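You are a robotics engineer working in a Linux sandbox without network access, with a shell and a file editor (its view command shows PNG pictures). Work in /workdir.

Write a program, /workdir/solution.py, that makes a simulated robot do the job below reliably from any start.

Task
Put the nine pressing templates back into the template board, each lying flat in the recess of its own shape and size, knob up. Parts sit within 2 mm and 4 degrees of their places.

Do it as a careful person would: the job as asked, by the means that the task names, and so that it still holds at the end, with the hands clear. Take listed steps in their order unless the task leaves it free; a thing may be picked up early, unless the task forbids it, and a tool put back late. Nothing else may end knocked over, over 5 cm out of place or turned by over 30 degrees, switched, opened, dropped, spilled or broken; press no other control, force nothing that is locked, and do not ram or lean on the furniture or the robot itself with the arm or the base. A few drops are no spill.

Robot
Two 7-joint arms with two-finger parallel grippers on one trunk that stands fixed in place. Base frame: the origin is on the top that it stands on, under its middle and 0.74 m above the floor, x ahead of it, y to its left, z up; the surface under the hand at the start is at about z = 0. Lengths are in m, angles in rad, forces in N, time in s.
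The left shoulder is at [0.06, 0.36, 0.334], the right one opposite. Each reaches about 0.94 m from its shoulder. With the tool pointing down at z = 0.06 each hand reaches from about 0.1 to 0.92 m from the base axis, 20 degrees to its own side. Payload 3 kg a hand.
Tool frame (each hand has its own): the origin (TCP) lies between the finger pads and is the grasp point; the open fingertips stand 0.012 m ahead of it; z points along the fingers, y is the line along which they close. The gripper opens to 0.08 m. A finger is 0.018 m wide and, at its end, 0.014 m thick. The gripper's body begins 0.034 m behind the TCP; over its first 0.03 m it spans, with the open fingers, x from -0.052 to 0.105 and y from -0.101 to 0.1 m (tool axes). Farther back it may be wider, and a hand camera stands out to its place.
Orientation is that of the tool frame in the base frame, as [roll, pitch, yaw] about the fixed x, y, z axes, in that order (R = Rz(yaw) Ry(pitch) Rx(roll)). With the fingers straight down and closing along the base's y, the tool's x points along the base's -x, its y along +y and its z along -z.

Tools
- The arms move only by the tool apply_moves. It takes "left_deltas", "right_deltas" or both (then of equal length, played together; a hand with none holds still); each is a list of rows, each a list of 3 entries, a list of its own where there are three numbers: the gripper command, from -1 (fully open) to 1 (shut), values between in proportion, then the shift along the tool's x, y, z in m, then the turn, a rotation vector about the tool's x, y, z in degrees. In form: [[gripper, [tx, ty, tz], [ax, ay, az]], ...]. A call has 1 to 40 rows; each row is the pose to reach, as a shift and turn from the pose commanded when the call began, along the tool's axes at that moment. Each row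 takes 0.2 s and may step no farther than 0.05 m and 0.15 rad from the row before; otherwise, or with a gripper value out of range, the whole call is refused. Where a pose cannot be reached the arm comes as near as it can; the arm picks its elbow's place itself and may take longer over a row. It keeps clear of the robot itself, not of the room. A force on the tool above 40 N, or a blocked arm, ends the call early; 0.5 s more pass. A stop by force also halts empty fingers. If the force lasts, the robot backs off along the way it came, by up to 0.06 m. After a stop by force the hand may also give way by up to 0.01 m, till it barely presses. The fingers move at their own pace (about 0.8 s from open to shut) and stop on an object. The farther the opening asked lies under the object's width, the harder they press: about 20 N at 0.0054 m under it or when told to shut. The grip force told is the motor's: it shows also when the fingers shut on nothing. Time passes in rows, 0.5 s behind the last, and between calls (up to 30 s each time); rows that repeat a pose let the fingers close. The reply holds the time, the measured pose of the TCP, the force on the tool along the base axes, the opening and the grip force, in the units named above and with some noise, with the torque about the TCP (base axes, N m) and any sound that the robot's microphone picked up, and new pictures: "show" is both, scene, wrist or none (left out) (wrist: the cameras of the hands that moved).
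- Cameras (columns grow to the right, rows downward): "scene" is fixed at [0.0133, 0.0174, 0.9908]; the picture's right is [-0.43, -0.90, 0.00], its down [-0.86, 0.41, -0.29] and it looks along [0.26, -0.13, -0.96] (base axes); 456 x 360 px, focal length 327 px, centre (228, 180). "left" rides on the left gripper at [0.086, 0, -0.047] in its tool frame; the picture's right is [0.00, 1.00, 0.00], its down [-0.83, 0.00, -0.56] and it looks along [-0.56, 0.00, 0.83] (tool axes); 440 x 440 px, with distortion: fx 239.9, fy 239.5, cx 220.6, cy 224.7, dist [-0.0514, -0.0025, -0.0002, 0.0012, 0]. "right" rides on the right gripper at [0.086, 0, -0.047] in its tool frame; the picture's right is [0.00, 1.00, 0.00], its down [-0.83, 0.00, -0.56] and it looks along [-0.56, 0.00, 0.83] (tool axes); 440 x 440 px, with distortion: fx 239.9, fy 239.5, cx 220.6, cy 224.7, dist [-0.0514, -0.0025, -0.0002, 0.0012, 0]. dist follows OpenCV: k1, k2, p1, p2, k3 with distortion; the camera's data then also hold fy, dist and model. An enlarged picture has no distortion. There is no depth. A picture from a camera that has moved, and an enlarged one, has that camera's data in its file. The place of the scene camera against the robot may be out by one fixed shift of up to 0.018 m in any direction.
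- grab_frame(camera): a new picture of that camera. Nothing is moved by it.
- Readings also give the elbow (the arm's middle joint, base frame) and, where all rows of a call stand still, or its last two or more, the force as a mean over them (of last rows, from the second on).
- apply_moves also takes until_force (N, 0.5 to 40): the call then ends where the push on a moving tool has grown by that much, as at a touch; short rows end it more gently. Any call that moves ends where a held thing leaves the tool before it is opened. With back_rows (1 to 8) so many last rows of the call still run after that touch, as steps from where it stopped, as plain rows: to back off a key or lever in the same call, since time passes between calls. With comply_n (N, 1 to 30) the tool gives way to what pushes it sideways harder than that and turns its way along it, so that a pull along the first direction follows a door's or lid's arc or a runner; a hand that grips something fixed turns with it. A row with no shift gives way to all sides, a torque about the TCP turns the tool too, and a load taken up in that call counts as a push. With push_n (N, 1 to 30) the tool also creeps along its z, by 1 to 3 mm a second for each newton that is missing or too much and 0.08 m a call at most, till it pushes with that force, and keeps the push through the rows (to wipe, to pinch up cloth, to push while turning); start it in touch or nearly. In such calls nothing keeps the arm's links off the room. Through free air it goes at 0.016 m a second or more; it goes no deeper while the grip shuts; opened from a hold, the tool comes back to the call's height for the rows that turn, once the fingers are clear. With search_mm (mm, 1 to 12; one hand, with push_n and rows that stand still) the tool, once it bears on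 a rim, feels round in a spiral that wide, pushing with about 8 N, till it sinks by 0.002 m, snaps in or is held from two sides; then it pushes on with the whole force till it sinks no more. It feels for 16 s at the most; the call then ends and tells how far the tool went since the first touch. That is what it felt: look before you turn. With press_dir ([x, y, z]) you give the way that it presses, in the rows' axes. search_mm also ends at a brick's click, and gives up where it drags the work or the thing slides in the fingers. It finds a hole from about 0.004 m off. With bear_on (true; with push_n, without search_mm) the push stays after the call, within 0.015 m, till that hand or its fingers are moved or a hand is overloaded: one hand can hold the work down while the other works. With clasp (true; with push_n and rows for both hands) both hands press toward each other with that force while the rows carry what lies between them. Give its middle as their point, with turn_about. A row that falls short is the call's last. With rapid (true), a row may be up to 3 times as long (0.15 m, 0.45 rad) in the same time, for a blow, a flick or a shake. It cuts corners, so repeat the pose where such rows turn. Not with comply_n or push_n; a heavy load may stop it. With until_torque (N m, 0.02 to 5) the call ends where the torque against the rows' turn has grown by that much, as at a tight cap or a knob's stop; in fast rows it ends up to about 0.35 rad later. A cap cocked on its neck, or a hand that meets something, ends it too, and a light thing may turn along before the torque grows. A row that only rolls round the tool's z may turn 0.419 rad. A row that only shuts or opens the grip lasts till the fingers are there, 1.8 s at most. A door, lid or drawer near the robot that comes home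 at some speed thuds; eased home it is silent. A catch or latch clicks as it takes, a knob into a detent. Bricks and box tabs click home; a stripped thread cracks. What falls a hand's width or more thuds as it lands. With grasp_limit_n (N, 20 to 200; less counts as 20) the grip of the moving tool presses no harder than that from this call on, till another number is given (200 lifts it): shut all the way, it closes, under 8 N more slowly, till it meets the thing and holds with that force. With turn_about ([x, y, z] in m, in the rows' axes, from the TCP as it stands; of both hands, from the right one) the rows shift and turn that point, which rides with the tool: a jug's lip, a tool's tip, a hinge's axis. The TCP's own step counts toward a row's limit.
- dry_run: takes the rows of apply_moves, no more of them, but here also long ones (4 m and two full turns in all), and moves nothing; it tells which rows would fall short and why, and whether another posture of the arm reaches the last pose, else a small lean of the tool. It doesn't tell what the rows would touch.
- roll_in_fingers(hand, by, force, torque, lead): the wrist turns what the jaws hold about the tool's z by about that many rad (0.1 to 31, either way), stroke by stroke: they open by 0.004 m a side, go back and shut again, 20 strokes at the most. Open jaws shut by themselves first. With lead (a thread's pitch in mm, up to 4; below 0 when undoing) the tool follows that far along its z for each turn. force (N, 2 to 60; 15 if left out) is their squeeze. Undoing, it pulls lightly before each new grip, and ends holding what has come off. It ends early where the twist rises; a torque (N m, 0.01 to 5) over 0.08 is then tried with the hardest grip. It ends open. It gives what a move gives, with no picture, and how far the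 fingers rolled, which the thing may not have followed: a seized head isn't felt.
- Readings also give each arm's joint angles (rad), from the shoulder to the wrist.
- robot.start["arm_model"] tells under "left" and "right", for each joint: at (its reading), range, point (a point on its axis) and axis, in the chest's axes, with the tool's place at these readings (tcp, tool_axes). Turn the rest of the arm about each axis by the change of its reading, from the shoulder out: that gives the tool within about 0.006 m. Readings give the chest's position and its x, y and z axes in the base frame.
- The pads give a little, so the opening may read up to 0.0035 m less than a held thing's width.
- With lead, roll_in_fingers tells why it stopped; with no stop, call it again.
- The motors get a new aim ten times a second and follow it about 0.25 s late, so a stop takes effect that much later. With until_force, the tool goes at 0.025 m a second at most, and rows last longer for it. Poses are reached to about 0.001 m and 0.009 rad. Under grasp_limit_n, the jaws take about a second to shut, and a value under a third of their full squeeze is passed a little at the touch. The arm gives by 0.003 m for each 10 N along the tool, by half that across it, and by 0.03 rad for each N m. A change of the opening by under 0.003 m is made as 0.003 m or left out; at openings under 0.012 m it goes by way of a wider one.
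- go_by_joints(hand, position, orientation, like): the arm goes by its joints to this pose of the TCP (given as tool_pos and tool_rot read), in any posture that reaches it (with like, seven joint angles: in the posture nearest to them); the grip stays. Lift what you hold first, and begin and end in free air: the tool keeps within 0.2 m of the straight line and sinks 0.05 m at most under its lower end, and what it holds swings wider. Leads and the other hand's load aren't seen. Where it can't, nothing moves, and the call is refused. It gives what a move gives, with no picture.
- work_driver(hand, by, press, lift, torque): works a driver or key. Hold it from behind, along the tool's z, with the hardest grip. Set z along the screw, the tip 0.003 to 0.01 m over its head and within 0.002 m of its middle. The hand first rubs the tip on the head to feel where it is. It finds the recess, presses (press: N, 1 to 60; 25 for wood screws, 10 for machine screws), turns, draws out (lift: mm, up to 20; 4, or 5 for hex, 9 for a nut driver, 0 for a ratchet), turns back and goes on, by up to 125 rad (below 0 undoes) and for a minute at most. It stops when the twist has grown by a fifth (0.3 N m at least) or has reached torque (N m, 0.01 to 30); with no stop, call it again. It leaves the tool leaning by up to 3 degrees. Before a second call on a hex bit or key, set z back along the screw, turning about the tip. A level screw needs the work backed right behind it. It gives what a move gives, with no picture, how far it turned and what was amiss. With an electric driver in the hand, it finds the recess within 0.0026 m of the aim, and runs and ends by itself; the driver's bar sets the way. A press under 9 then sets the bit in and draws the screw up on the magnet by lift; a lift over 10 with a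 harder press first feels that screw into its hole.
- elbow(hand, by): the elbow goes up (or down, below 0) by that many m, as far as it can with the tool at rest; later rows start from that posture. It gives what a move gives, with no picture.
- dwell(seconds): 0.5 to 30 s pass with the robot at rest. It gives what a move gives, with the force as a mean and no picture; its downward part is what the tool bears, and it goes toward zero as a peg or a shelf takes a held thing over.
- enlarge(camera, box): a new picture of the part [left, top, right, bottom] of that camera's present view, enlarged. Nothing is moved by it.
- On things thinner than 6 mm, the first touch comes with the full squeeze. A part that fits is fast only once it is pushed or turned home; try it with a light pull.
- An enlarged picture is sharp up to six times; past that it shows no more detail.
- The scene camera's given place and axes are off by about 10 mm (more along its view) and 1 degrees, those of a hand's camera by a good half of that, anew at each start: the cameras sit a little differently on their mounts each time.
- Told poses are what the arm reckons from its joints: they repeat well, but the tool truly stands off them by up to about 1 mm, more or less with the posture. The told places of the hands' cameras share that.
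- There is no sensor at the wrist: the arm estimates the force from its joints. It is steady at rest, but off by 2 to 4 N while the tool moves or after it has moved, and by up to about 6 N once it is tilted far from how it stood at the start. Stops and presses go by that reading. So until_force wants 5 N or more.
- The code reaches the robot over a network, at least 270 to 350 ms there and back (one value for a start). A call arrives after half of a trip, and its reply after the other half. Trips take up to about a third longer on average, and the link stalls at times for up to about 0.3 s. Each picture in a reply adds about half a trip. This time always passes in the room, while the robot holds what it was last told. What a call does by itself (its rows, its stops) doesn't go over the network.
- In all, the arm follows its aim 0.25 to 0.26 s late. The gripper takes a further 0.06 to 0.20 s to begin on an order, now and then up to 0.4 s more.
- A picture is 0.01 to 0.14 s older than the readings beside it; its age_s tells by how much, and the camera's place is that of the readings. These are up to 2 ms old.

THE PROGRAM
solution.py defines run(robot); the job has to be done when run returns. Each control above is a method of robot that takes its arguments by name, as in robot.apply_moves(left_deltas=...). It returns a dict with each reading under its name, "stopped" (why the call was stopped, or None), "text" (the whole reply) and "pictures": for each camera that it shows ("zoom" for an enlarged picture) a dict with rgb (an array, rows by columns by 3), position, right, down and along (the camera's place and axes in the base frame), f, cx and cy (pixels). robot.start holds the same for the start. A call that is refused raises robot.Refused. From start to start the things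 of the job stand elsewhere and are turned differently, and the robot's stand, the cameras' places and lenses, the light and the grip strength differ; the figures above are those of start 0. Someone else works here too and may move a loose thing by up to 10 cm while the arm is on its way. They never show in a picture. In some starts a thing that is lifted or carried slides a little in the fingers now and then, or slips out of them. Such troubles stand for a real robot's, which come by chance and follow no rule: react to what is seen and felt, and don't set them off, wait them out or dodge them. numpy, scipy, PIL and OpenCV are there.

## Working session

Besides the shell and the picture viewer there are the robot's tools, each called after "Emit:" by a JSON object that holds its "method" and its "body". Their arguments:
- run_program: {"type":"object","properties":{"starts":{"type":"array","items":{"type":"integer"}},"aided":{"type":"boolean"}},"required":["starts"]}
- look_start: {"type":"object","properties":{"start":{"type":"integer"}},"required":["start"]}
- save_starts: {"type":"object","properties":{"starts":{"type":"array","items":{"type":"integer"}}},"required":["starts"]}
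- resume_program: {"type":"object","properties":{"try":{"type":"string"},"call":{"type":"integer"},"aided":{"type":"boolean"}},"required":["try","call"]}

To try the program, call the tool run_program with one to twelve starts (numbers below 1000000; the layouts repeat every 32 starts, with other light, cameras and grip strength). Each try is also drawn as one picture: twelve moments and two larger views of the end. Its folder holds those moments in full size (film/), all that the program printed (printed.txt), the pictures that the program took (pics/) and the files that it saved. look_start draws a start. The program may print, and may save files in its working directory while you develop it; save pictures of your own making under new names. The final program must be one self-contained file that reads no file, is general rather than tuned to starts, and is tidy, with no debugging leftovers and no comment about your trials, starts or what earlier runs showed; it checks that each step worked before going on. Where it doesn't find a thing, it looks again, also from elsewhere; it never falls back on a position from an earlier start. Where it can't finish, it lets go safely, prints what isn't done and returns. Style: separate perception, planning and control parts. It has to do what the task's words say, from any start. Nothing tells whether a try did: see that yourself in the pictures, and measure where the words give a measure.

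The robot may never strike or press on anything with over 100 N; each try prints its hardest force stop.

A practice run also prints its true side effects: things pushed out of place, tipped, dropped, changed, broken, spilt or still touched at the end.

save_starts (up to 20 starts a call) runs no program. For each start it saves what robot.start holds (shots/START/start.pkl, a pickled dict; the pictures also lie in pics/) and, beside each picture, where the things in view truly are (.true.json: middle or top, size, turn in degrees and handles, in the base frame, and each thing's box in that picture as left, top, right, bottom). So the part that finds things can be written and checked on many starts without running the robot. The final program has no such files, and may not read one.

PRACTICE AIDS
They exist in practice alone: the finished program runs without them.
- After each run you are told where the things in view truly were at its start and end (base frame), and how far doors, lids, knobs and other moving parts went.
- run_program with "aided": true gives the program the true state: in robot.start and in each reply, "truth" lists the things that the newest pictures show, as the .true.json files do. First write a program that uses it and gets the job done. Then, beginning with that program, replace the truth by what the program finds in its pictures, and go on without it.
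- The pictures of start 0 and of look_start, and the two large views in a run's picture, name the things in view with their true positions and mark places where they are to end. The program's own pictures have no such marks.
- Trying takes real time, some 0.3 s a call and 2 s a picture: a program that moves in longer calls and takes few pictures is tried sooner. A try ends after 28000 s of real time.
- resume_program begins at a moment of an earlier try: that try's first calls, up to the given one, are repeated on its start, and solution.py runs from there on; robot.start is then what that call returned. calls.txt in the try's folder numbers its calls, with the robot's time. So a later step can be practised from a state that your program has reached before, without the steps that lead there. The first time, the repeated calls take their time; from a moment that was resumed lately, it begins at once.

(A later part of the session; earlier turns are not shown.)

Emit:
{"method": "run_program", "body": {"starts": [198,204,230,236,221,215,218,219,197,200,262,268], "aided": true}}

```text
start 198: the program ran to its end; ended at 674 s after 387 calls; force stops 0; side effects: none; picture: runs/027_start198/film.png
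truly, at the start (base frame, m): template board middle [0.402, -0.417, 0.01], turned -92.0 degrees; cuff template middle [0.555, -0.685, 0.012], turned 47.0 degrees; placket template middle [0.164, -0.258, 0.012], turned 143.0 degrees; flap template middle [0.212, -0.376, 0.012], turned -39.0 degrees; red collar template middle [0.13, -0.613, 0.012], turned 81.0 degrees; round pocket template middle [0.492, -0.174, 0.012], turned -133.0 degrees; green collar template middle [0.378, -0.172, 0.012], turned 133.0 degrees; small pocket template middle [0.294, -0.629, 0.012], turned 68.0 degrees; medium pocket template middle [0.285, -0.195, 0.012], turned 63.0 degrees; large pocket template middle [0.173, -0.487, 0.012], turned 132.0 degrees; cone stand leaflet middle [0.636, 0.16, 0.133], turned -90.0 degrees; cone cup middle [0.462, -0.073, 0.007], turned -90.0 degrees; cone cup middle [0.462, 0.015, 0.007], turned -90.0 degrees; felt pad middle [0.353, -0.059, 0.021], turned -90.0 degrees; felt pad middle [0.353, 0.009, 0.021], turned -90.0 degrees; cone stand base middle [0.404, 0.16, 0.024], turned -90.0 degrees
truly, at the end (base frame, m): template board middle [0.402, -0.417, 0.01], turned -92.0 degrees; cuff template middle [0.331, -0.326, 0.026], turned -92.0 degrees; placket template middle [0.328, -0.414, 0.026], turned -92.0 degrees; flap template middle [0.323, -0.501, 0.026], turned -92.0 degrees; red collar template middle [0.405, -0.33, 0.026], turned -92.0 degrees; round pocket template middle [0.402, -0.416, 0.026], turned -92.0 degrees; green collar template middle [0.398, -0.504, 0.026], turned -92.0 degrees; small pocket template middle [0.48, -0.332, 0.026], turned -92.0 degrees; medium pocket template middle [0.476, -0.42, 0.026], turned -92.0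 degrees; large pocket template middle [0.473, -0.507, 0.026], turned -93.0 degrees
small pocket: the fingers didn't close on it
small pocket: it doesn't lie where it was seen before
small pocket: in its recess
green collar: in its recess
round pocket: in its recess
red collar: in its recess
medium pocket: in its recess
large pocket: in its recess
cuff: in its recess
flap: in its recess
placket: in its recess
All templates are in their recesses.

start 204: the program ran to its end; ended at 755 s after 419 calls; force stops 0; side effects: none; picture: runs/027_start204/film.png
truly, at the start (base frame, m): template board middle [0.315, -0.454, 0.01], turned -92.0 degrees; cuff template middle [0.426, -0.705, 0.012], turned -86.0 degrees; flap template middle [0.133, -0.464, 0.012], turned 64.0 degrees; red collar template middle [0.07, -0.608, 0.012], turned 21.0 degrees; round pocket template middle [0.446, -0.251, 0.012], turned -6.0 degrees; green collar template middle [0.322, -0.215, 0.012], turned 98.0 degrees; small pocket template middle [0.181, -0.655, 0.012], turned 18.0 degrees; medium pocket template middle [0.245, -0.237, 0.012], turned -119.0 degrees; large pocket template middle [0.291, -0.665, 0.012], turned 106.0 degrees; cone stand leaflet middle [0.586, 0.11, 0.133], turned -90.0 degrees; cone cup middle [0.412, -0.035, 0.007], turned -90.0 degrees; cone cup middle [0.412, -0.123, 0.007], turned -90.0 degrees; felt pad middle [0.303, -0.109, 0.021], turned -90.0 degrees; felt pad middle [0.303, -0.041, 0.021], turned -90.0 degrees; cone stand base middle [0.354, 0.11, 0.024], turned -90.0 degrees; pad peg board middle [0.277, -0.075, 0.013], turned -90.0 degrees
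truly, at the end (base frame, m): template board middle [0.315, -0.454, 0.01], turned -92.0 degrees; cuff template middle [0.243, -0.364, 0.026], turned -92.0 degrees; placket template middle [0.241, -0.453, 0.026], turned -91.0 degrees; flap template middle [0.238, -0.54, 0.026], turned -92.0 degrees; red collar template middle [0.316, -0.368, 0.026], turned -92.0 degrees; round pocket template middle [0.315, -0.454, 0.026], turned -92.0 degrees; green collar template middle [0.312, -0.542, 0.026], turned -92.0 degrees; small pocket template middle [0.391, -0.368, 0.026], turned -93.0 degrees; medium pocket template middle [0.389, -0.457, 0.026], turned -92.0 degrees; large pocket template middle [0.386, -0.545, 0.026], turned -92.0 degrees; template leaflet middle [0.591, -0.465, 0.133], turned -90.0 degrees
small pocket: in its recess
large pocket: the fingers didn't close on it
large pocket: it doesn't lie where it was seen before
large pocket: in its recess
green collar: in its recess
round pocket: in its recess
red collar: in its recess
medium pocket: in its recess
placket: in its recess
cuff: no route was found
cuff: in its recess
flap: in its recess
All templates are in their recesses.

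start 230: the program ran to its end; ended at 620 s after 366 calls; force stops 0; side effects: none; picture: runs/027_start230/film.png
truly, at the start (base frame, m): template board middle [0.402, -0.417, 0.01], turned -92.0 degrees; cuff template middle [0.555, -0.685, 0.012], turned 47.0 degrees; placket template middle [0.164, -0.258, 0.012], turned 143.0 degrees; flap template middle [0.212, -0.376, 0.012], turned -39.0 degrees; red collar template middle [0.13, -0.613, 0.012], turned 81.0 degrees; round pocket template middle [0.492, -0.174, 0.012], turned -133.0 degrees; green collar template middle [0.378, -0.172, 0.012], turned 133.0 degrees; small pocket template middle [0.294, -0.629, 0.012], turned 68.0 degrees; medium pocket template middle [0.285, -0.195, 0.012], turned 63.0 degrees; large pocket template middle [0.173, -0.487, 0.012], turned 132.0 degrees; cone stand leaflet middle [0.636, 0.16, 0.133], turned -90.0 degrees; cone cup middle [0.462, 0.015, 0.007], turned -90.0 degrees; cone cup middle [0.462, -0.073, 0.007], turned -90.0 degrees; felt pad middle [0.353, -0.059, 0.021], turned -90.0 degrees; cone stand base middle [0.404, 0.16, 0.024], turned -90.0 degrees; pad peg board middle [0.327, -0.025, 0.013], turned -90.0 degrees
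truly, at the end (base frame, m): template board middle [0.402, -0.417, 0.01], turned -92.0 degrees; cuff template middle [0.331, -0.325, 0.026], turned -92.0 degrees; placket template middle [0.327, -0.414, 0.026], turned -92.0 degrees; flap template middle [0.324, -0.502, 0.026], turned -92.0 degrees; red collar template middle [0.404, -0.33, 0.026], turned -92.0 degrees; round pocket template middle [0.402, -0.416, 0.026], turned -92.0 degrees; green collar template middle [0.397, -0.504, 0.026], turned -92.0 degrees; small pocket template middle [0.479, -0.332, 0.026], turned -92.0 degrees; medium pocket template middle [0.476, -0.42, 0.026], turned -92.0 degrees; large pocket template middle [0.473, -0.508, 0.026], turned -93.0 degrees
green collar: in its recess
small pocket: in its recess
round pocket: in its recess
red collar: in its recess
medium pocket: the fingers didn't close on it
medium pocket: it isn't seen where it was
medium pocket: in its recess
cuff: in its recess
large pocket: in its recess
flap: in its recess
placket: in its recess
All templates are in their recesses.

start 236: the program ran to its end; ended at 683 s after 385 calls; force stops 0; side effects: none; picture: runs/027_start236/film.png
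truly, at the start (base frame, m): template board middle [0.315, -0.454, 0.01], turned -92.0 degrees; cuff template middle [0.426, -0.705, 0.012], turned -86.0 degrees; flap template middle [0.133, -0.464, 0.012], turned 64.0 degrees; red collar template middle [0.07, -0.608, 0.012], turned 21.0 degrees; round pocket template middle [0.446, -0.251, 0.012], turned -6.0 degrees; green collar template middle [0.322, -0.215, 0.012], turned 98.0 degrees; small pocket template middle [0.181, -0.655, 0.012], turned 18.0 degrees; medium pocket template middle [0.245, -0.237, 0.012], turned -119.0 degrees; large pocket template middle [0.291, -0.665, 0.012], turned 106.0 degrees; cone stand leaflet middle [0.586, 0.11, 0.133], turned -90.0 degrees; cone cup middle [0.412, -0.035, 0.007], turned -90.0 degrees; cone cup middle [0.412, -0.123, 0.007], turned -90.0 degrees; felt pad middle [0.303, -0.041, 0.021], turned -90.0 degrees; felt pad middle [0.303, -0.109, 0.021], turned -90.0 degrees; cone stand base middle [0.354, 0.11, 0.024], turned -90.0 degrees; pad peg board middle [0.277, -0.075, 0.013], turned -90.0 degrees
truly, at the end (base frame, m): template board middle [0.315, -0.454, 0.01], turned -92.0 degrees; cuff template middle [0.243, -0.365, 0.026], turned -92.0 degrees; placket template middle [0.241, -0.453, 0.026], turned -92.0 degrees; flap template middle [0.238, -0.54, 0.026], turned -91.0 degrees; red collar template middle [0.316, -0.367, 0.026], turned -92.0 degrees; round pocket template middle [0.315, -0.454, 0.026], turned -91.0 degrees; green collar template middle [0.311, -0.541, 0.026], turned -92.0 degrees; small pocket template middle [0.391, -0.368, 0.026], turned -92.0 degrees; medium pocket template middle [0.389, -0.457, 0.026], turned -91.0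 degrees; large pocket template middle [0.387, -0.544, 0.026], turned -92.0 degrees; template leaflet middle [0.591, -0.465, 0.133], turned -90.0 degrees
large pocket: in its recess
small pocket: in its recess
green collar: in its recess
round pocket: in its recess
red collar: in its recess
placket: the fingers didn't close on it
placket: it isn't seen where it was
placket: in its recess
medium pocket: in its recess
cuff: in its recess
flap: in its recess
All templates are in their recesses.

start 221: the program ran to its end; ended at 594 s after 362 calls; force stops 0; side effects: none; picture: runs/027_start221/film.png
truly, at the start (base frame, m): template board middle [0.391, -0.285, 0.01], turned -88.0 degrees; cuff template middle [0.518, -0.577, 0.012], turned -2.0 degrees; placket template middle [0.198, -0.297, 0.012], turned -23.0 degrees; red collar template middle [0.283, -0.551, 0.012], turned -74.0 degrees; round pocket template middle [0.463, -0.055, 0.012], turned 114.0 degrees; green collar template middle [0.323, -0.092, 0.012], turned 75.0 degrees; small pocket template middle [0.212, -0.42, 0.012], turned -16.0 degrees; medium pocket template middle [0.179, -0.21, 0.012], turned -12.0 degrees; large pocket template middle [0.129, -0.536, 0.012], turned -44.0 degrees; cone cup middle [0.462, 0.027, 0.007], turned -90.0 degrees; felt pad middle [0.353, 0.041, 0.021], turned -90.0 degrees; cone cup middle [0.462, 0.115, 0.007], turned -90.0 degrees; felt pad middle [0.353, 0.109, 0.021], turned -90.0 degrees; cone holder middle [0.295, 0.041, 0.031], turned -90.0 degrees; pad peg board middle [0.327, 0.075, 0.013], turned -90.0 degrees; cone holder middle [0.295, 0.109, 0.031], turned -90.0 degrees
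truly, at the end (base frame, m): template board middle [0.391, -0.285, 0.01], turned -88.0 degrees; cuff template middle [0.314, -0.2, 0.026], turned -88.0 degrees; placket template middle [0.318, -0.288, 0.026], turned -88.0 degrees; flap template middle [0.319, -0.376, 0.026], turned -88.0 degrees; red collar template middle [0.387, -0.198, 0.026], turned -88.0 degrees; round pocket template middle [0.391, -0.285, 0.026], turned -88.0 degrees; green collar template middle [0.393, -0.372, 0.026], turned -88.0 degrees; small pocket template middle [0.462, -0.195, 0.026], turned -88.0 degrees; medium pocket template middle [0.465, -0.282, 0.026], turned -88.0 degrees; large pocket template middle [0.469, -0.37, 0.026], turned -88.0 degrees; brass punch middle [0.498, -0.7, 0.038], turned -90.0 degrees; black die middle [0.446, -0.7, 0.024], turned -90.0 degrees
green collar: in its recess
red collar: in its recess
round pocket: in its recess
cuff: in its recess
large pocket: in its recess
small pocket: in its recess
flap: in its recess
medium pocket: in its recess
placket: in its recess
All templates are in their recesses.

start 215: the program ran to its end; ended at 801 s after 448 calls; force stops 0; side effects: none; picture: runs/027_start215/film.png
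truly, at the start (base frame, m): template board middle [0.392, -0.244, 0.01], turned -89.0 degrees; cuff template middle [0.475, -0.497, 0.012], turned 83.0 degrees; placket template middle [0.358, -0.004, 0.012], turned -52.0 degrees; flap template middle [0.172, 0.039, 0.012], turned 149.0 degrees; red collar template middle [0.303, -0.471, 0.012], turned 103.0 degrees; round pocket template middle [0.498, 0.032, 0.012], turned 106.0 degrees; green collar template middle [0.231, -0.185, 0.012], turned 84.0 degrees; small pocket template middle [0.222, -0.351, 0.012], turned -20.0 degrees; medium pocket template middle [0.074, -0.176, 0.012], turned -150.0 degrees; large pocket template middle [0.224, -0.473, 0.012], turned -107.0 degrees; brass punch middle [0.498, -0.6, 0.038], turned -90.0 degrees; black die middle [0.446, -0.6, 0.024], turned -90.0 degrees; black punch middle [0.498, -0.65, 0.038], turned -90.0 degrees; template leaflet middle [0.638, -0.233, 0.133], turned -91.0 degrees; brass die middle [0.446, -0.65, 0.024], turned -90.0 degrees; punch block middle [0.472, -0.625, 0.012], turned -90.0 degrees
truly, at the end (base frame, m): template board middle [0.391, -0.243, 0.01], turned -89.0 degrees; cuff template middle [0.316, -0.157, 0.026], turned -90.0 degrees; placket template middle [0.317, -0.245, 0.026], turned -89.0 degrees; flap template middle [0.318, -0.332, 0.026], turned -90.0 degrees; red collar template middle [0.389, -0.156, 0.026], turned -89.0 degrees; round pocket template middle [0.392, -0.244, 0.026], turned -89.0 degrees; green collar template middle [0.392, -0.33, 0.026], turned -89.0 degrees; small pocket template middle [0.465, -0.155, 0.026], turned -89.0 degrees; medium pocket template middle [0.465, -0.243, 0.026], turned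 -89.0 degrees; large pocket template middle [0.467, -0.33, 0.026], turned -89.0 degrees; brass punch middle [0.498, -0.6, 0.038], turned -90.0 degrees; black die middle [0.446, -0.6, 0.024], turned -90.0 degrees; black punch middle [0.498, -0.65, 0.038], turned -90.0 degrees; brass die middle [0.446, -0.65, 0.024], turned -90.0 degrees; punch block middle [0.472, -0.625, 0.012], turned -90.0 degrees
round pocket: in its recess
red collar: in its recess
cuff: it doesn't lie where it was seen before
cuff: the fingers didn't close on it
cuff: it doesn't lie where it was seen before
cuff: it stayed 4.5 mm above its seat
cuff: it stayed 8.4 mm above its seat
cuff: it doesn't lie where it was seen before
cuff: it doesn't lie where it was seen before
cuff: the fingers are empty
cuff: it has left the fingers
large pocket: in its recess
placket: in its recess
green collar: in its recess
flap: in its recess
medium pocket: in its recess
small pocket: in its recess
cuff: in its recess
All templates are in their recesses.

start 218: the program ran to its end; ended at 595 s after 355 calls; force stops 0; side effects: none; picture: runs/027_start218/film.png
truly, at the start (base frame, m): template board middle [0.402, -0.225, 0.01], turned -91.0 degrees; cuff template middle [0.399, -0.489, 0.012], turned 3.0 degrees; placket template middle [0.114, -0.013, 0.012], turned 54.0 degrees; flap template middle [0.185, -0.101, 0.012], turned -169.0 degrees; red collar template middle [0.204, -0.232, 0.012], turned 77.0 degrees; round pocket template middle [0.573, 0.093, 0.012], turned 14.0 degrees; green collar template middle [0.484, -0.001, 0.012], turned -143.0 degrees; small pocket template middle [0.419, -0.421, 0.012], turned -144.0 degrees; medium pocket template middle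 [0.333, 0.053, 0.012], turned -17.0 degrees; large pocket template middle [0.24, -0.472, 0.012], turned -85.0 degrees; template leaflet middle [0.641, -0.215, 0.133], turned -90.0 degrees; brass punch middle [0.498, -0.6, 0.038], turned -90.0 degrees; black die middle [0.446, -0.6, 0.024], turned -90.0 degrees; punch block middle [0.472, -0.625, 0.012], turned -90.0 degrees; black punch middle [0.498, -0.65, 0.038], turned -90.0 degrees; brass die middle [0.446, -0.65, 0.024], turned -90.0 degrees
truly, at the end (base frame, m): template board middle [0.402, -0.225, 0.01], turned -91.0 degrees; cuff template middle [0.329, -0.136, 0.026], turned -91.0 degrees; placket template middle [0.328, -0.225, 0.026], turned -91.0 degrees; flap template middle [0.325, -0.311, 0.026], turned -91.0 degrees; red collar template middle [0.402, -0.138, 0.026], turned -91.0 degrees; round pocket template middle [0.402, -0.224, 0.026], turned -91.0 degrees; green collar template middle [0.4, -0.311, 0.026], turned -91.0 degrees; small pocket template middle [0.478, -0.137, 0.026], turned -91.0 degrees; medium pocket template middle [0.476, -0.225, 0.026], turned -91.0 degrees; large pocket template middle [0.475, -0.314, 0.026], turned -90.0 degrees; brass punch middle [0.498, -0.6, 0.038], turned -90.0 degrees; black die middle [0.446, -0.6, 0.024], turned -90.0 degrees; black punch middle [0.498, -0.65, 0.038], turned -90.0 degrees; brass die middle [0.446, -0.65, 0.024], turned -90.0 degrees; punch block middle [0.472, -0.625, 0.012], turned -90.0 degrees
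small pocket: in its recess
cuff: in its recess
green collar: in its recess
medium pocket: in its recess
large pocket: in its recess
flap: in its recess
red collar: in its recess
placket: in its recess
round pocket: in its recess
All templates are in their recesses.

start 219: the program ran to its end; ended at 603 s after 344 calls; force stops 0; side effects: none; picture: runs/027_start219/film.png
truly, at the start (base frame, m): template board middle [0.36, -0.143, 0.01], turned -90.0 degrees; cuff template middle [0.366, -0.356, 0.012], turned -3.0 degrees; placket template middle [0.034, -0.1, 0.012], turned 100.0 degrees; flap template middle [0.194, -0.04, 0.012], turned -1.0 degrees; red collar template middle [0.11, -0.211, 0.012], turned -66.0 degrees; round pocket template middle [0.106, 0.09, 0.012], turned -151.0 degrees; green collar template middle [0.417, 0.058, 0.012], turned -30.0 degrees; small pocket template middle [0.457, -0.4, 0.012], turned 16.0 degrees; medium pocket template middle [0.264, 0.077, 0.012], turned 86.0 degrees; large pocket template middle [0.237, -0.424, 0.012], turned 20.0 degrees; brass punch middle [0.448, -0.55, 0.038], turned -90.0 degrees; black punch middle [0.448, -0.6, 0.038], turned -90.0 degrees; black die middle [0.396, -0.55, 0.024], turned -90.0 degrees; punch block middle [0.422, -0.575, 0.012], turned -90.0 degrees; cone cup middle [0.412, 0.177, 0.007], turned -90.0 degrees; template leaflet middle [0.597, -0.147, 0.133], turned -90.0 degrees
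truly, at the end (base frame, m): template board middle [0.36, -0.143, 0.01], turned -90.0 degrees; cuff template middle [0.287, -0.055, 0.026], turned -90.0 degrees; placket template middle [0.286, -0.144, 0.026], turned -89.0 degrees; flap template middle [0.285, -0.231, 0.026], turned -90.0 degrees; red collar template middle [0.359, -0.056, 0.026], turned -89.0 degrees; round pocket template middle [0.361, -0.142, 0.026], turned -90.0 degrees; green collar template middle [0.359, -0.229, 0.026], turned -90.0 degrees; small pocket template middle [0.435, -0.054, 0.026], turned -90.0 degrees; medium pocket template middle [0.434, -0.142, 0.026], turned -90.0 degrees; large pocket template middle [0.435, -0.231, 0.026], turned -90.0 degrees; brass punch middle [0.448, -0.55, 0.038], turned -90.0 degrees; black punch middle [0.448, -0.6, 0.038], turned -90.0 degrees; black die middle [0.396, -0.55, 0.024], turned -90.0 degrees; brass die middle [0.396, -0.6, 0.024], turned -90.0 degrees; punch block middle [0.422, -0.575, 0.012], turned -90.0 degrees; cone stand leaflet middle [0.586, 0.41, 0.133], turned -90.0 degrees
round pocket: in its recess
green collar: in its recess
medium pocket: in its recess
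small pocket: in its recess
large pocket: in its recess
cuff: in its recess
flap: in its recess
placket: no route was found
placket: in its recess
red collar: in its recess
All templates are in their recesses.

start 197: the program ran to its end; ended at 599 s after 363 calls; force stops 0; side effects: none; picture: runs/027_start197/film.png
truly, at the start (base frame, m): template board middle [0.35, -0.098, 0.01], turned -87.0 degrees; cuff template middle [0.365, -0.297, 0.012], turned -20.0 degrees; placket template middle [0.149, -0.22, 0.012], turned 88.0 degrees; flap template middle [0.16, -0.017, 0.012], turned -172.0 degrees; red collar template middle [0.074, -0.099, 0.012], turned -41.0 degrees; round pocket template middle [0.514, 0.137, 0.012], turned 179.0 degrees; green collar template middle [0.15, 0.06, 0.012], turned -160.0 degrees; small pocket template middle [0.44, -0.377, 0.012], turned -146.0 degrees; medium pocket template middle [0.175, 0.156, 0.012], turned 28.0 degrees; large pocket template middle [0.204, -0.352, 0.012], turned -11.0 degrees; cone cup middle [0.412, 0.227, 0.007], turned -90.0 degrees; template leaflet middle [0.594, -0.129, 0.133], turned -90.0 degrees; brass punch middle [0.448, -0.5, 0.038], turned -90.0 degrees; cone cup middle [0.412, 0.315, 0.007], turned -90.0 degrees; black die middle [0.396, -0.5, 0.024], turned -90.0 degrees; black punch middle [0.448, -0.55, 0.038], turned -90.0 degrees
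truly, at the end (base frame, m): template board middle [0.35, -0.098, 0.01], turned -87.0 degrees; cuff template middle [0.272, -0.014, 0.026], turned -87.0 degrees; placket template middle [0.276, -0.103, 0.026], turned -87.0 degrees; flap template middle [0.279, -0.19, 0.026], turned -87.0 degrees; red collar template middle [0.344, -0.011, 0.026], turned -87.0 degrees; round pocket template middle [0.35, -0.098, 0.026], turned -87.0 degrees; green collar template middle [0.353, -0.184, 0.026], turned -86.0 degrees; small pocket template middle [0.418, -0.006, 0.026], turned -87.0 degrees; medium pocket template middle [0.424, -0.093, 0.026], turned -87.0 degrees; large pocket template middle [0.428, -0.182, 0.026], turned -88.0 degrees; black punch middle [0.448, -0.55, 0.038], turned -90.0 degrees; brass punch middle [0.448, -0.5, 0.038], turned -90.0 degrees; brass die middle [0.396, -0.55, 0.024], turned -90.0 degrees; black die middle [0.396, -0.5, 0.024], turned -90.0 degrees; cone stand leaflet middle [0.586, 0.46, 0.133], turned -90.0 degrees; punch block middle [0.422, -0.525, 0.012], turned -90.0 degrees
medium pocket: in its recess
green collar: in its recess
cuff: the fingers didn't close on it
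cuff: it doesn't lie where it was seen before
cuff: it stayed 5.1 mm above its seat
cuff: in its recess
small pocket: in its recess
round pocket: in its recess
flap: in its recess
red collar: no route was found
red collar: in its recess
placket: in its recess
large pocket: in its recess
All templates are in their recesses.

start 200: the program ran to its end; ended at 764 s after 443 calls; force stops 0; side effects: none; picture: runs/027_start200/film.png
truly, at the start (base frame, m): template board middle [0.4, -0.315, 0.01], turned -90.0 degrees; cuff template middle [0.443, -0.519, 0.012], turned -13.0 degrees; placket template middle [0.24, -0.035, 0.012], turned -180.0 degrees; flap template middle [0.297, -0.1, 0.012], turned -148.0 degrees; red collar template middle [0.165, -0.257, 0.012], turned 174.0 degrees; round pocket template middle [0.472, -0.097, 0.012], turned -28.0 degrees; green collar template middle [0.383, -0.109, 0.012], turned -81.0 degrees; small pocket template middle [0.15, -0.527, 0.012], turned 107.0 degrees; medium pocket template middle [0.144, -0.089, 0.012], turned 167.0 degrees; large pocket template middle [0.217, -0.406, 0.012], turned 105.0 degrees; template leaflet middle [0.642, -0.31, 0.133], turned -89.0 degrees; cone cup middle [0.462, 0.027, 0.007], turned -90.0 degrees; cone cup middle [0.462, 0.115, 0.007], turned -90.0 degrees; brass punch middle [0.498, -0.7, 0.038], turned -90.0 degrees; cone stand leaflet middle [0.636, 0.26, 0.133], turned -90.0 degrees; black die middle [0.446, -0.7, 0.024], turned -90.0 degrees
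truly, at the end (base frame, m): template board middle [0.4, -0.315, 0.01], turned -90.0 degrees; cuff template middle [0.326, -0.227, 0.026], turned -90.0 degrees; placket template middle [0.326, -0.316, 0.026], turned -90.0 degrees; flap template middle [0.326, -0.403, 0.026], turned -90.0 degrees; red collar template middle [0.399, -0.228, 0.026], turned -90.0 degrees; round pocket template middle [0.4, -0.315, 0.026], turned -90.0 degrees; green collar template middle [0.4, -0.402, 0.026], turned -90.0 degrees; small pocket template middle [0.474, -0.227, 0.026], turned -92.0 degrees; medium pocket template middle [0.475, -0.315, 0.026], turned -90.0 degrees; large pocket template middle [0.475, -0.403, 0.026], turned -90.0 degrees; brass punch middle [0.498, -0.7, 0.038], turned -90.0 degrees; black die middle [0.446, -0.7, 0.024], turned -90.0 degrees
green collar: in its recess
round pocket: in its recess
cuff: in its recess
flap: it doesn't lie where it was seen before
flap: in its recess
small pocket: the move was stopped: stopped (right hand): the held thing left the tool; the commanded pose is now the measured one
small pocket: it has left the fingers
small pocket: in its recess
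large pocket: in its recess
medium pocket: in its recess
placket: in its recess
red collar: the fingers are empty
red collar: it has left the fingers
red collar: in its recess
All templates are in their recesses.

start 262: the program ran to its end; ended at 694 s after 388 calls; force stops 0; side effects: none; picture: runs/027_start262/film.png
truly, at the start (base frame, m): template board middle [0.402, -0.417, 0.01], turned -92.0 degrees; cuff template middle [0.555, -0.685, 0.012], turned 47.0 degrees; placket template middle [0.164, -0.258, 0.012], turned 143.0 degrees; flap template middle [0.212, -0.376, 0.012], turned -39.0 degrees; red collar template middle [0.13, -0.613, 0.012], turned 81.0 degrees; round pocket template middle [0.492, -0.174, 0.012], turned -133.0 degrees; green collar template middle [0.378, -0.172, 0.012], turned 133.0 degrees; small pocket template middle [0.294, -0.629, 0.012], turned 68.0 degrees; medium pocket template middle [0.285, -0.195, 0.012], turned 63.0 degrees; large pocket template middle [0.173, -0.487, 0.012], turned 132.0 degrees; cone stand leaflet middle [0.636, 0.16, 0.133], turned -90.0 degrees; cone cup middle [0.462, 0.015, 0.007], turned -90.0 degrees; cone cup middle [0.462, -0.073, 0.007], turned -90.0 degrees; felt pad middle [0.353, 0.009, 0.021], turned -90.0 degrees; felt pad middle [0.353, -0.059, 0.021], turned -90.0 degrees; pad peg board middle [0.327, -0.025, 0.013], turned -90.0 degrees
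truly, at the end (base frame, m): template board middle [0.402, -0.417, 0.01], turned -92.0 degrees; cuff template middle [0.331, -0.326, 0.026], turned -92.0 degrees; placket template middle [0.328, -0.415, 0.026], turned -92.0 degrees; flap template middle [0.323, -0.502, 0.026], turned -92.0 degrees; red collar template middle [0.404, -0.33, 0.026], turned -92.0 degrees; round pocket template middle [0.402, -0.417, 0.026], turned -92.0 degrees; green collar template middle [0.398, -0.503, 0.026], turned -92.0 degrees; small pocket template middle [0.479, -0.332, 0.026], turned -91.0 degrees; medium pocket template middle [0.476, -0.42, 0.026], turned -92.0 degrees; large pocket template middle [0.473, -0.508, 0.026], turned -92.0 degrees
small pocket: in its recess
green collar: in its recess
round pocket: in its recess
red collar: in its recess
medium pocket: in its recess
large pocket: in its recess
cuff: in its recess
flap: in its recess
placket: in its recess
All templates are in their recesses.

start 268: the program ran to its end; ended at 738 s after 407 calls; force stops 0; side effects: none; picture: runs/027_start268/film.png
truly, at the start (base frame, m): template board middle [0.315, -0.454, 0.01], turned -92.0 degrees; cuff template middle [0.426, -0.705, 0.012], turned -86.0 degrees; flap template middle [0.133, -0.464, 0.012], turned 64.0 degrees; red collar template middle [0.07, -0.608, 0.012], turned 21.0 degrees; round pocket template middle [0.446, -0.251, 0.012], turned -6.0 degrees; green collar template middle [0.322, -0.215, 0.012], turned 98.0 degrees; small pocket template middle [0.181, -0.655, 0.012], turned 18.0 degrees; medium pocket template middle [0.245, -0.237, 0.012], turned -119.0 degrees; large pocket template middle [0.291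, -0.665, 0.012], turned 106.0 degrees; cone stand leaflet middle [0.586, 0.11, 0.133], turned -90.0 degrees; cone cup middle [0.412, -0.035, 0.007], turned -90.0 degrees; cone cup middle [0.412, -0.123, 0.007], turned -90.0 degrees; felt pad middle [0.303, -0.041, 0.021], turned -90.0 degrees; felt pad middle [0.303, -0.109, 0.021], turned -90.0 degrees; cone stand base middle [0.354, 0.11, 0.024], turned -90.0 degrees; pad peg board middle [0.277, -0.075, 0.013], turned -90.0 degrees
truly, at the end (base frame, m): template board middle [0.315, -0.454, 0.01], turned -92.0 degrees; cuff template middle [0.244, -0.365, 0.026], turned -91.0 degrees; placket template middle [0.241, -0.453, 0.026], turned -92.0 degrees; flap template middle [0.238, -0.54, 0.026], turned -92.0 degrees; red collar template middle [0.317, -0.368, 0.026], turned -91.0 degrees; round pocket template middle [0.315, -0.454, 0.026], turned -92.0 degrees; green collar template middle [0.312, -0.541, 0.026], turned -92.0 degrees; small pocket template middle [0.391, -0.369, 0.026], turned -91.0 degrees; medium pocket template middle [0.389, -0.456, 0.026], turned -92.0 degrees; large pocket template middle [0.387, -0.544, 0.026], turned -92.0 degrees; template leaflet middle [0.591, -0.465, 0.133], turned -90.0 degrees
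large pocket: in its recess
small pocket: it doesn't lie where it was seen before
small pocket: in its recess
green collar: in its recess
round pocket: in its recess
red collar: in its recess
medium pocket: in its recess
placket: in its recess
cuff: no route was found
cuff: no route was found
cuff: no route was found
cuff: no route was found
cuff: no route was found
cuff: in its recess
flap: in its recess
All templates are in their recesses.
```

```bash
cd /workdir; awk '/## red collar: in its/{f=1} /## large pocket: in its/{f=0} f' runs/027_start215/notes.txt | cut -c1-215; echo ...; awk '/## small pocket: in its/{f=1} /## cuff: in its/{f=0} f' runs/027_start215/notes.txt | cut -c1-215
```

```text
[219s c118 p29] ## red collar: in its recess
[219s c118 p29] plan cuff 1.7 right flip 0 lean 0.00 spot None (1.3s)
[225s c121 p30] refit_template cuff sup 0.71 n82 [ 475.7 -496.8    0.7] y-96.7 t0.0 TRUE [ 475. -497.   12.] y83.0 t0 (0.1s)
[227s c123 p31] search cuff [ 472.7 -496.     4.8] y83.4 t0.8 0.88 (2.3s)
[227s c123 p31] refit_template cuff sup 0.87 n100 [ 476.  -496.7    0.5] y83.3 t0.0 TRUE [ 475. -497.   12.] y83.0 t0 (0.0s)
[227s c123 p31] ## cuff: it doesn't lie where it was seen before
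[227s c123 p31] plan cuff 1.7 right flip 0 lean 0.00 spot None (0.8s)
[234s c126 p32] refit_template cuff sup 0.83 n96 [ 475.7 -496.7    1.1] y83.3 t0.0 TRUE [ 475. -497.   12.] y83.0 t0 (0.1s)
[236s c128 p33] search cuff [ 475.7 -496.6    1.2] y83.2 t0.2 0.88 (2.5s)
[236s c128 p33] refit_template cuff sup 0.89 n101 [ 476.1 -496.7    0.5] y83.3 t0.0 TRUE [ 475. -497.   12.] y83.0 t0 (0.0s)
[245s c132 p33] ## cuff: the fingers didn't close on it
[249s c134 p33] plan cuff 1.7 right flip 0 lean 0.00 spot None (1.9s)
[253s c137 p34] refit_template cuff None (0.2s)
[255s c139 p35] search cuff [ 427.1 -480.8    1.8] y82.0 t0.3 1.0 (4.7s)
[255s c139 p35] refit_template cuff sup 1.00 n124 [ 427.2 -480.9    1.4] y82.0 t0.0 TRUE [ 427. -482.   12.] y82.0 t0 (0.0s)
[255s c139 p35] ## cuff: it doesn't lie where it was seen before
[255s c139 p35] plan cuff 1.0 right flip 0 lean 0.00 spot None (1.0s)
[263s c142 p36] refit_template cuff sup 1.00 n117 [ 427.5 -481.2    1.3] y82.0 t0.0 TRUE [ 427. -482.   12.] y82.0 t0 (0.1s)
[273s c149 p37] fit_grip cuff sup 0.84 n58 change [-0.3 -0.3  0.1] [-0.1  0.2 -0.1] w0.0146 (0.2s)
[280s c153 p38] fit_grip cuff sup 0.68 n44 change [-0.6 -1.1  2.1] [-0.1 -0.1 -1. ] w0.0146 (0.1s)
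[280s c153 p38] sight_board [ 391.9 -243.4   19.8] y-89.0 t0.1 sup 0.86 n184 (0.0s)
[287s c157 p38] stopped apply_moves stopped in row 6 (right hand): the force on the tool changed by as much as was a
[287s c157 p38] lower height 4.5 off [-0.1  0.8  4.5] [0.2 0.1 0. ] F[2.6, 0.0, 0.1] q[ 0.61  0.21  0.    2.9  -0.19  0.02 -1.5 ] (8.5s)
[287s c157 p38] ## cuff: it stayed 4.5 mm above its seat
[292s c161 p39] fit_grip cuff sup 0.65 n41 change [-0.  -0.3  0.4] [-0.1  0.2  1.4] w0.0146 (0.1s)
[292s c161 p39] sight_board [ 391.8 -243.3   19.9] y-89.0 t0.1 sup 0.93 n194 (0.0s)
[297s c164 p39] stopped apply_moves stopped in row 6 (right hand): the force on the tool changed by as much as was a
[297s c164 p39] lower height 4.5 off [-0.8  0.9  4.5] [-0.1  0.  -0.1] F[-0.3, 0.0, 1.9] q[ 0.61  0.21  0.    2.9  -0.2   0.04 -1.46] (6.9s)
[302s c168 p40] sight_board [ 391.5 -243.    18.6] y-88.9 t0.0 sup 0.91 n127 (0.0s)
[302s c168 p40] is_seated cuff False sup 0.50 n58 [ 0.6  0.2 -0.2] [0. 0. 0.] tilt 1.2 TRUE [ 316. -154.   29.] y-90.0 t4 (0.0s)
[302s c168 p40] refit_template cuff sup 0.84 n97 [ 318.6 -158.7   24.6] y-89.9 t5.9 TRUE [ 316. -154.   29.] y-90.0 t4 (0.1s)
[305s c170 p41] search cuff [ 319.2 -154.9   22.6] y90.3 t0.5 0.65 (3.6s)
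[305s c170 p41] refit_template cuff sup 0.76 n87 [ 321.2 -159.9   28.1] y90.3 t1.7 TRUE [ 316. -154.   29.] y-90.0 t4 (0.1s)
[305s c170 p41] plan cuff 1.2 right flip 0 lean 0.25 spot None (1.2s)
[315s c173 p42] sight_board [ 391.8 -243.5   19.1] y-89.1 t0.0 sup 0.86 n184 (0.0s)
[315s c173 p42] is_seated cuff False sup 0.45 n54 [ 0.6 -0.1  0.1] [0.  0.  0.2] tilt 2.9 TRUE [ 316. -154.   29.] y-90.0 t4 (0.0s)
[315s c173 p42] refit_template cuff sup 0.92 n109 [ 313.5 -157.4   23.8] y-87.8 t9.5 TRUE [ 316. -154.   29.] y-90.0 t4 (0.1s)
[326s c180 p43] fit_grip cuff sup 0.85 n55 change [-1.7  1.3 -0.3] [-2.8 -1.9  0.1] w0.0146 (0.1s)
[329s c183 p44] fit_grip cuff sup 0.85 n56 change [ 0.4  0.1 -0.1] [-0.  -0.2  0. ] w0.0146 (0.1s)
[329s c183 p44] sight_board [ 392.2 -243.3   19.2] y-89.0 t0.0 sup 0.83 n223 (0.0s)
[337s c189 p44] stopped apply_moves stopped in row 2 (right hand): the force on the tool changed by as much as was a
[337s c189 p44] lower height 8.4 off [ 0.  -0.2  8.4] [-0.   0.2  0.1] F[-0.2, -2.8, 1.8] q[ 0.29  0.18  0.33  2.81 -0.23  0.35  0.13] (10.6s)
[337s c189 p44] ## cuff: it stayed 8.4 mm above its seat
[342s c193 p45] fit_grip cuff sup 0.86 n56 change [-0.8  0.1 -0.4] [ 0.2  0.4 -1.1] w0.0146 (0.1s)
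[342s c193 p45] sight_board [ 391.8 -242.8   19.3] y-89.0 t0.0 sup 0.80 n216 (0.0s)
[349s c198 p45] stopped apply_moves stopped in row 2 (right hand): the force on the tool changed by as much as was a
[349s c198 p45] lower height 7.9 off [ 0.2 -0.2  7.9] [-0.1  0.   0.2] F[0.4, -0.7, 0.4] q[ 0.28  0.18  0.34  2.81 -0.26  0.37  0.13] (7.3s)
[355s c202 p46] sight_board [ 391.8 -242.9   19.1] y-89.1 t0.0 sup 0.88 n153 (0.0s)
[355s c202 p46] is_seated cuff False sup 0.21 n26 [-0.5 -0.   0. ] [-0.  0.  0.] tilt 1.0 TRUE [ 317. -156.   28.] y-89.0 t9 (0.0s)
[355s c202 p46] refit_template cuff sup 0.62 n74 [ 318.8 -155.6   18.8] y-89.2 t0.0 TRUE [ 317. -156.   28.] y-89.0 t9 (0.1s)
[357s c204 p47] search cuff [ 317.6 -157.5   21.7] y-89.0 t0.5 0.88 (5.1s)
[357s c204 p47] refit_template cuff sup 0.83 n108 [ 312.9 -159.2   31.8] y-93.1 t13.3 TRUE [ 317. -156.   28.] y-89.0 t9 (0.1s)
[357s c204 p47] plan cuff 1.1 right flip 0 lean 0.25 spot None (1.2s)
[366s c207 p48] refit_template cuff None (0.1s)
[368s c209 p49] search cuff [ 313.2 -156.2   22.5] y-89.1 t0.1 0.71 (3.7s)
[368s c209 p49] refit_template cuff sup 0.77 n98 [ 312.9 -156.7   26.8] y-85.1 t16.1 TRUE [ 317. -156.   28.] y-89.0 t9 (0.1s)
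[368s c209 p49] ## cuff: it doesn't lie where it was seen before
[368s c209 p49] plan cuff 1.4 left flip 0 lean 0.00 spot None (2.4s)
[391s c220 p52] calibrate_mount [ 0.2  2.5 -2.7] [ 0.7 -0.1 -0. ] board [ 391.  -243.2   18.8] y-89.5 t0.0 [(0.83, 599), (0.81, 626), (0.83, 633)] (0.1s)
[403s c225 p53] refit_template cuff None (0.1s)
[405s c227 p54] search cuff [ 318.8 -154.6   16.4] y-89.6 t0.3 0.83 (2.4s)
[405s c227 p54] refit_template cuff sup 0.90 n106 [ 319.5 -156.5   18.9] y-89.5 t8.2 TRUE [ 317. -156.   28.] y-89.0 t9 (0.1s)
[405s c227 p54] ## cuff: it doesn't lie where it was seen before
[405s c227 p54] plan cuff 1.2 right flip 0 lean 0.25 spot None (1.6s)
[420s c232 p55] sight_board [ 392.  -242.9   19. ] y-89.2 t0.0 sup 0.75 n162 (0.0s)
[420s c232 p55] is_seated cuff False sup 0.14 n17 [-0.4  0.2  0. ] [-0.   0.  -0.5] tilt 0.9 TRUE [ 317. -156.   28.] y-89.0 t9 (0.0s)
[420s c232 p55] refit_template cuff None (0.1s)
[422s c234 p56] search cuff [ 316.9 -156.9   22.4] y-88.8 t0.5 0.9 (3.8s)
[422s c234 p56] refit_template cuff sup 0.90 n105 [ 318.1 -155.3   19.2] y-88.4 t0.0 TRUE [ 317. -156.   28.] y-89.0 t9 (0.1s)
[434s c239 p56] stopped apply_moves stopped in row 6 (right hand): the held thing left the tool; the commanded pose 
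[434s c239 p56] ## cuff: the fingers are empty
[434s c239 p56] ## cuff: it has left the fingers
[436s c240 p56] plan large pocket 5.0 right flip 0 lean 0.85 spot [261.6 -33.6   0. ] y-90.0 t0.0 (3.5s)
[445s c244 p57] refit_template large pocket sup 1.00 n134 [ 222.9 -473.1    0.1] y-107.2 t0.0 TRUE [ 224. -473.   12.] y-107.0 t0 (0.1s)
[466s c254 p57] lower height 0.0 off [0.  0.1 0. ] [0.  0.1 0.1] F[-3.1, -1.6, 4.5] q[0.23 0.61 0.52 2.32 0.32 0.96 0.48] (6.9s)
[471s c256 p57] plan large pocket 0.7 right flip 0 lean 0.00 spot None (0.7s)
[476s c260 p58] refit_template large pocket sup 1.00 n134 [262.8 -33.    0.8] y-90.0 t0.0 TRUE [263. -34.  12.] y-90.0 t0 (0.1s)
[487s c267 p59] fit_grip large pocket sup 1.00 n79 change [-0.5 -0.2  0.5] [0.1 0.1 0. ] w0.0146 (0.0s)
[493s c271 p60] fit_grip large pocket sup 0.96 n76 change [ 0.2  0.2 -0.2] [ 0.5 -0.2  0.3] w0.0146 (0.0s)
[493s c271 p60] sight_board [ 391.4 -242.8   19.4] y-89.1 t0.1 sup 0.85 n157 (0.0s)
[501s c275 p60] lower height 0.5 off [-0.2  0.5  0.5] [-0.   0.1  0.2] F[-0.4, 0.0, 6.5] q[0.06 0.32 0.02 2.66 0.02 0.17 0.56] (9.9s)
[506s c279 p61] sight_board [ 391.3 -242.7   19.2] y-89.0 t0.0 sup 0.99 n130 (0.0s)
[506s c279 p61] is_seated large pocket True sup 1.00 n134 [-0.   0.6  0.6] [ 0.1  0.  -0.1] tilt 0.2 TRUE [ 467. -330.   26.] y-89.0 t0 (0.0s)
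...
[751s c420 p82] ## small pocket: in its recess
[756s c423 p83] search_moved_board [ 390.8 -243.2   19.5] y-89.1 t0.1 (0.5s)
[761s c426 p84] search_moved_board [ 391.9 -243.5   19.6] y-89.3 t0.1 (0.4s)
[761s c426 p84] fit_seated small pocket sup 0.99 n164 [-0.1  0.5  0.1] [-0.1 -0.   0.2] TRUE [ 465. -155.   26.] y-89.0 t0 (0.0s)
[761s c426 p84] fit_seated medium pocket None TRUE [ 465. -243.   26.] y-89.0 t0 (0.0s)
[766s c429 p85] sight_board [ 391.6 -242.6   19.1] y-89.2 t0.1 sup 0.88 n132 (0.0s)
[766s c429 p85] is_seated medium pocket True sup 1.00 n117 [ 0.3 -0.6  0.5] [0.1 0.  0.3] tilt 0.4 TRUE [ 465. -243.   26.] y-89.0 t0 (0.0s)
[766s c429 p85] fit_seated large pocket sup 0.99 n258 [ 0.2  1.6 -0.3] [-0.2  0.1  0.1] TRUE [ 467. -330.   26.] y-89.0 t0 (0.0s)
[766s c429 p85] fit_seated red collar sup 0.68 n145 [-0.4  1.2  0.4] [-0.  -0.1 -0.2] TRUE [ 389. -156.   26.] y-89.0 t0 (0.0s)
[766s c429 p85] fit_seated round pocket sup 0.64 n162 [0.9 1.3 0.2] [-0.   0.  -0.2] TRUE [ 392. -244.   26.] y-89.0 t0 (0.0s)
[766s c429 p85] fit_seated green collar sup 0.67 n164 [ 1.   1.7 -0.2] [-0.   0.   0.3] TRUE [ 392. -330.   26.] y-89.0 t0 (0.0s)
[766s c429 p85] fit_seated placket sup 0.92 n205 [ 0.8  0.4 -0.5] [ 0.  -0.   0.1] TRUE [ 317. -245.   26.] y-89.0 t0 (0.0s)
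[766s c429 p85] fit_seated flap sup 0.83 n185 [ 0.6  0.9 -0.5] [ 0.   0.  -0.1] TRUE [ 318. -332.   26.] y-90.0 t0 (0.0s)
[771s c432 p86] search cuff [ 319.4 -158.    22.2] y-89.5 t0.8 0.78 (2.2s)
[771s c432 p86] clues cuff [[0.319, -0.158, 0.022], [0.574, -0.516, 0.019], [0.13, -0.312, 0.019], [0.466, 0.084, 0.019]] TRUE [ 316. -157.   26.] y-90.0 t0 (2.3s)
[777s c435 p87] search cuff [ 316.7 -157.7   18.2] y-89.3 t0.1 0.82 (1.4s)
[777s c435 p87] refit_template cuff sup 0.93 n121 [ 316.6 -156.3   17.3] y-89.8 t9.9 TRUE [ 316. -157.   26.] y-90.0 t0 (0.1s)
[777s c435 p87] examine cuff at [ 0.32 -0.16  0.02] -> [ 316.6 -156.3   17.3] y-89.8 t9.9 TRUE [ 316. -157.   26.] y-90.0 t0 (7.7s)
[777s c435 p87] plan cuff 0.9 right flip 0 lean 0.00 spot None (1.2s)
[784s c438 p88] sight_board [ 391.5 -242.8   19.1] y-89.1 t0.1 sup 0.93 n138 (0.0s)
[784s c438 p88] is_seated cuff True sup 0.91 n118 [0.1 0.1 0. ] [ 0.  -0.1 -0.5] tilt 2.1 TRUE [ 316. -157.   26.] y-90.0 t0 (0.1s)
```

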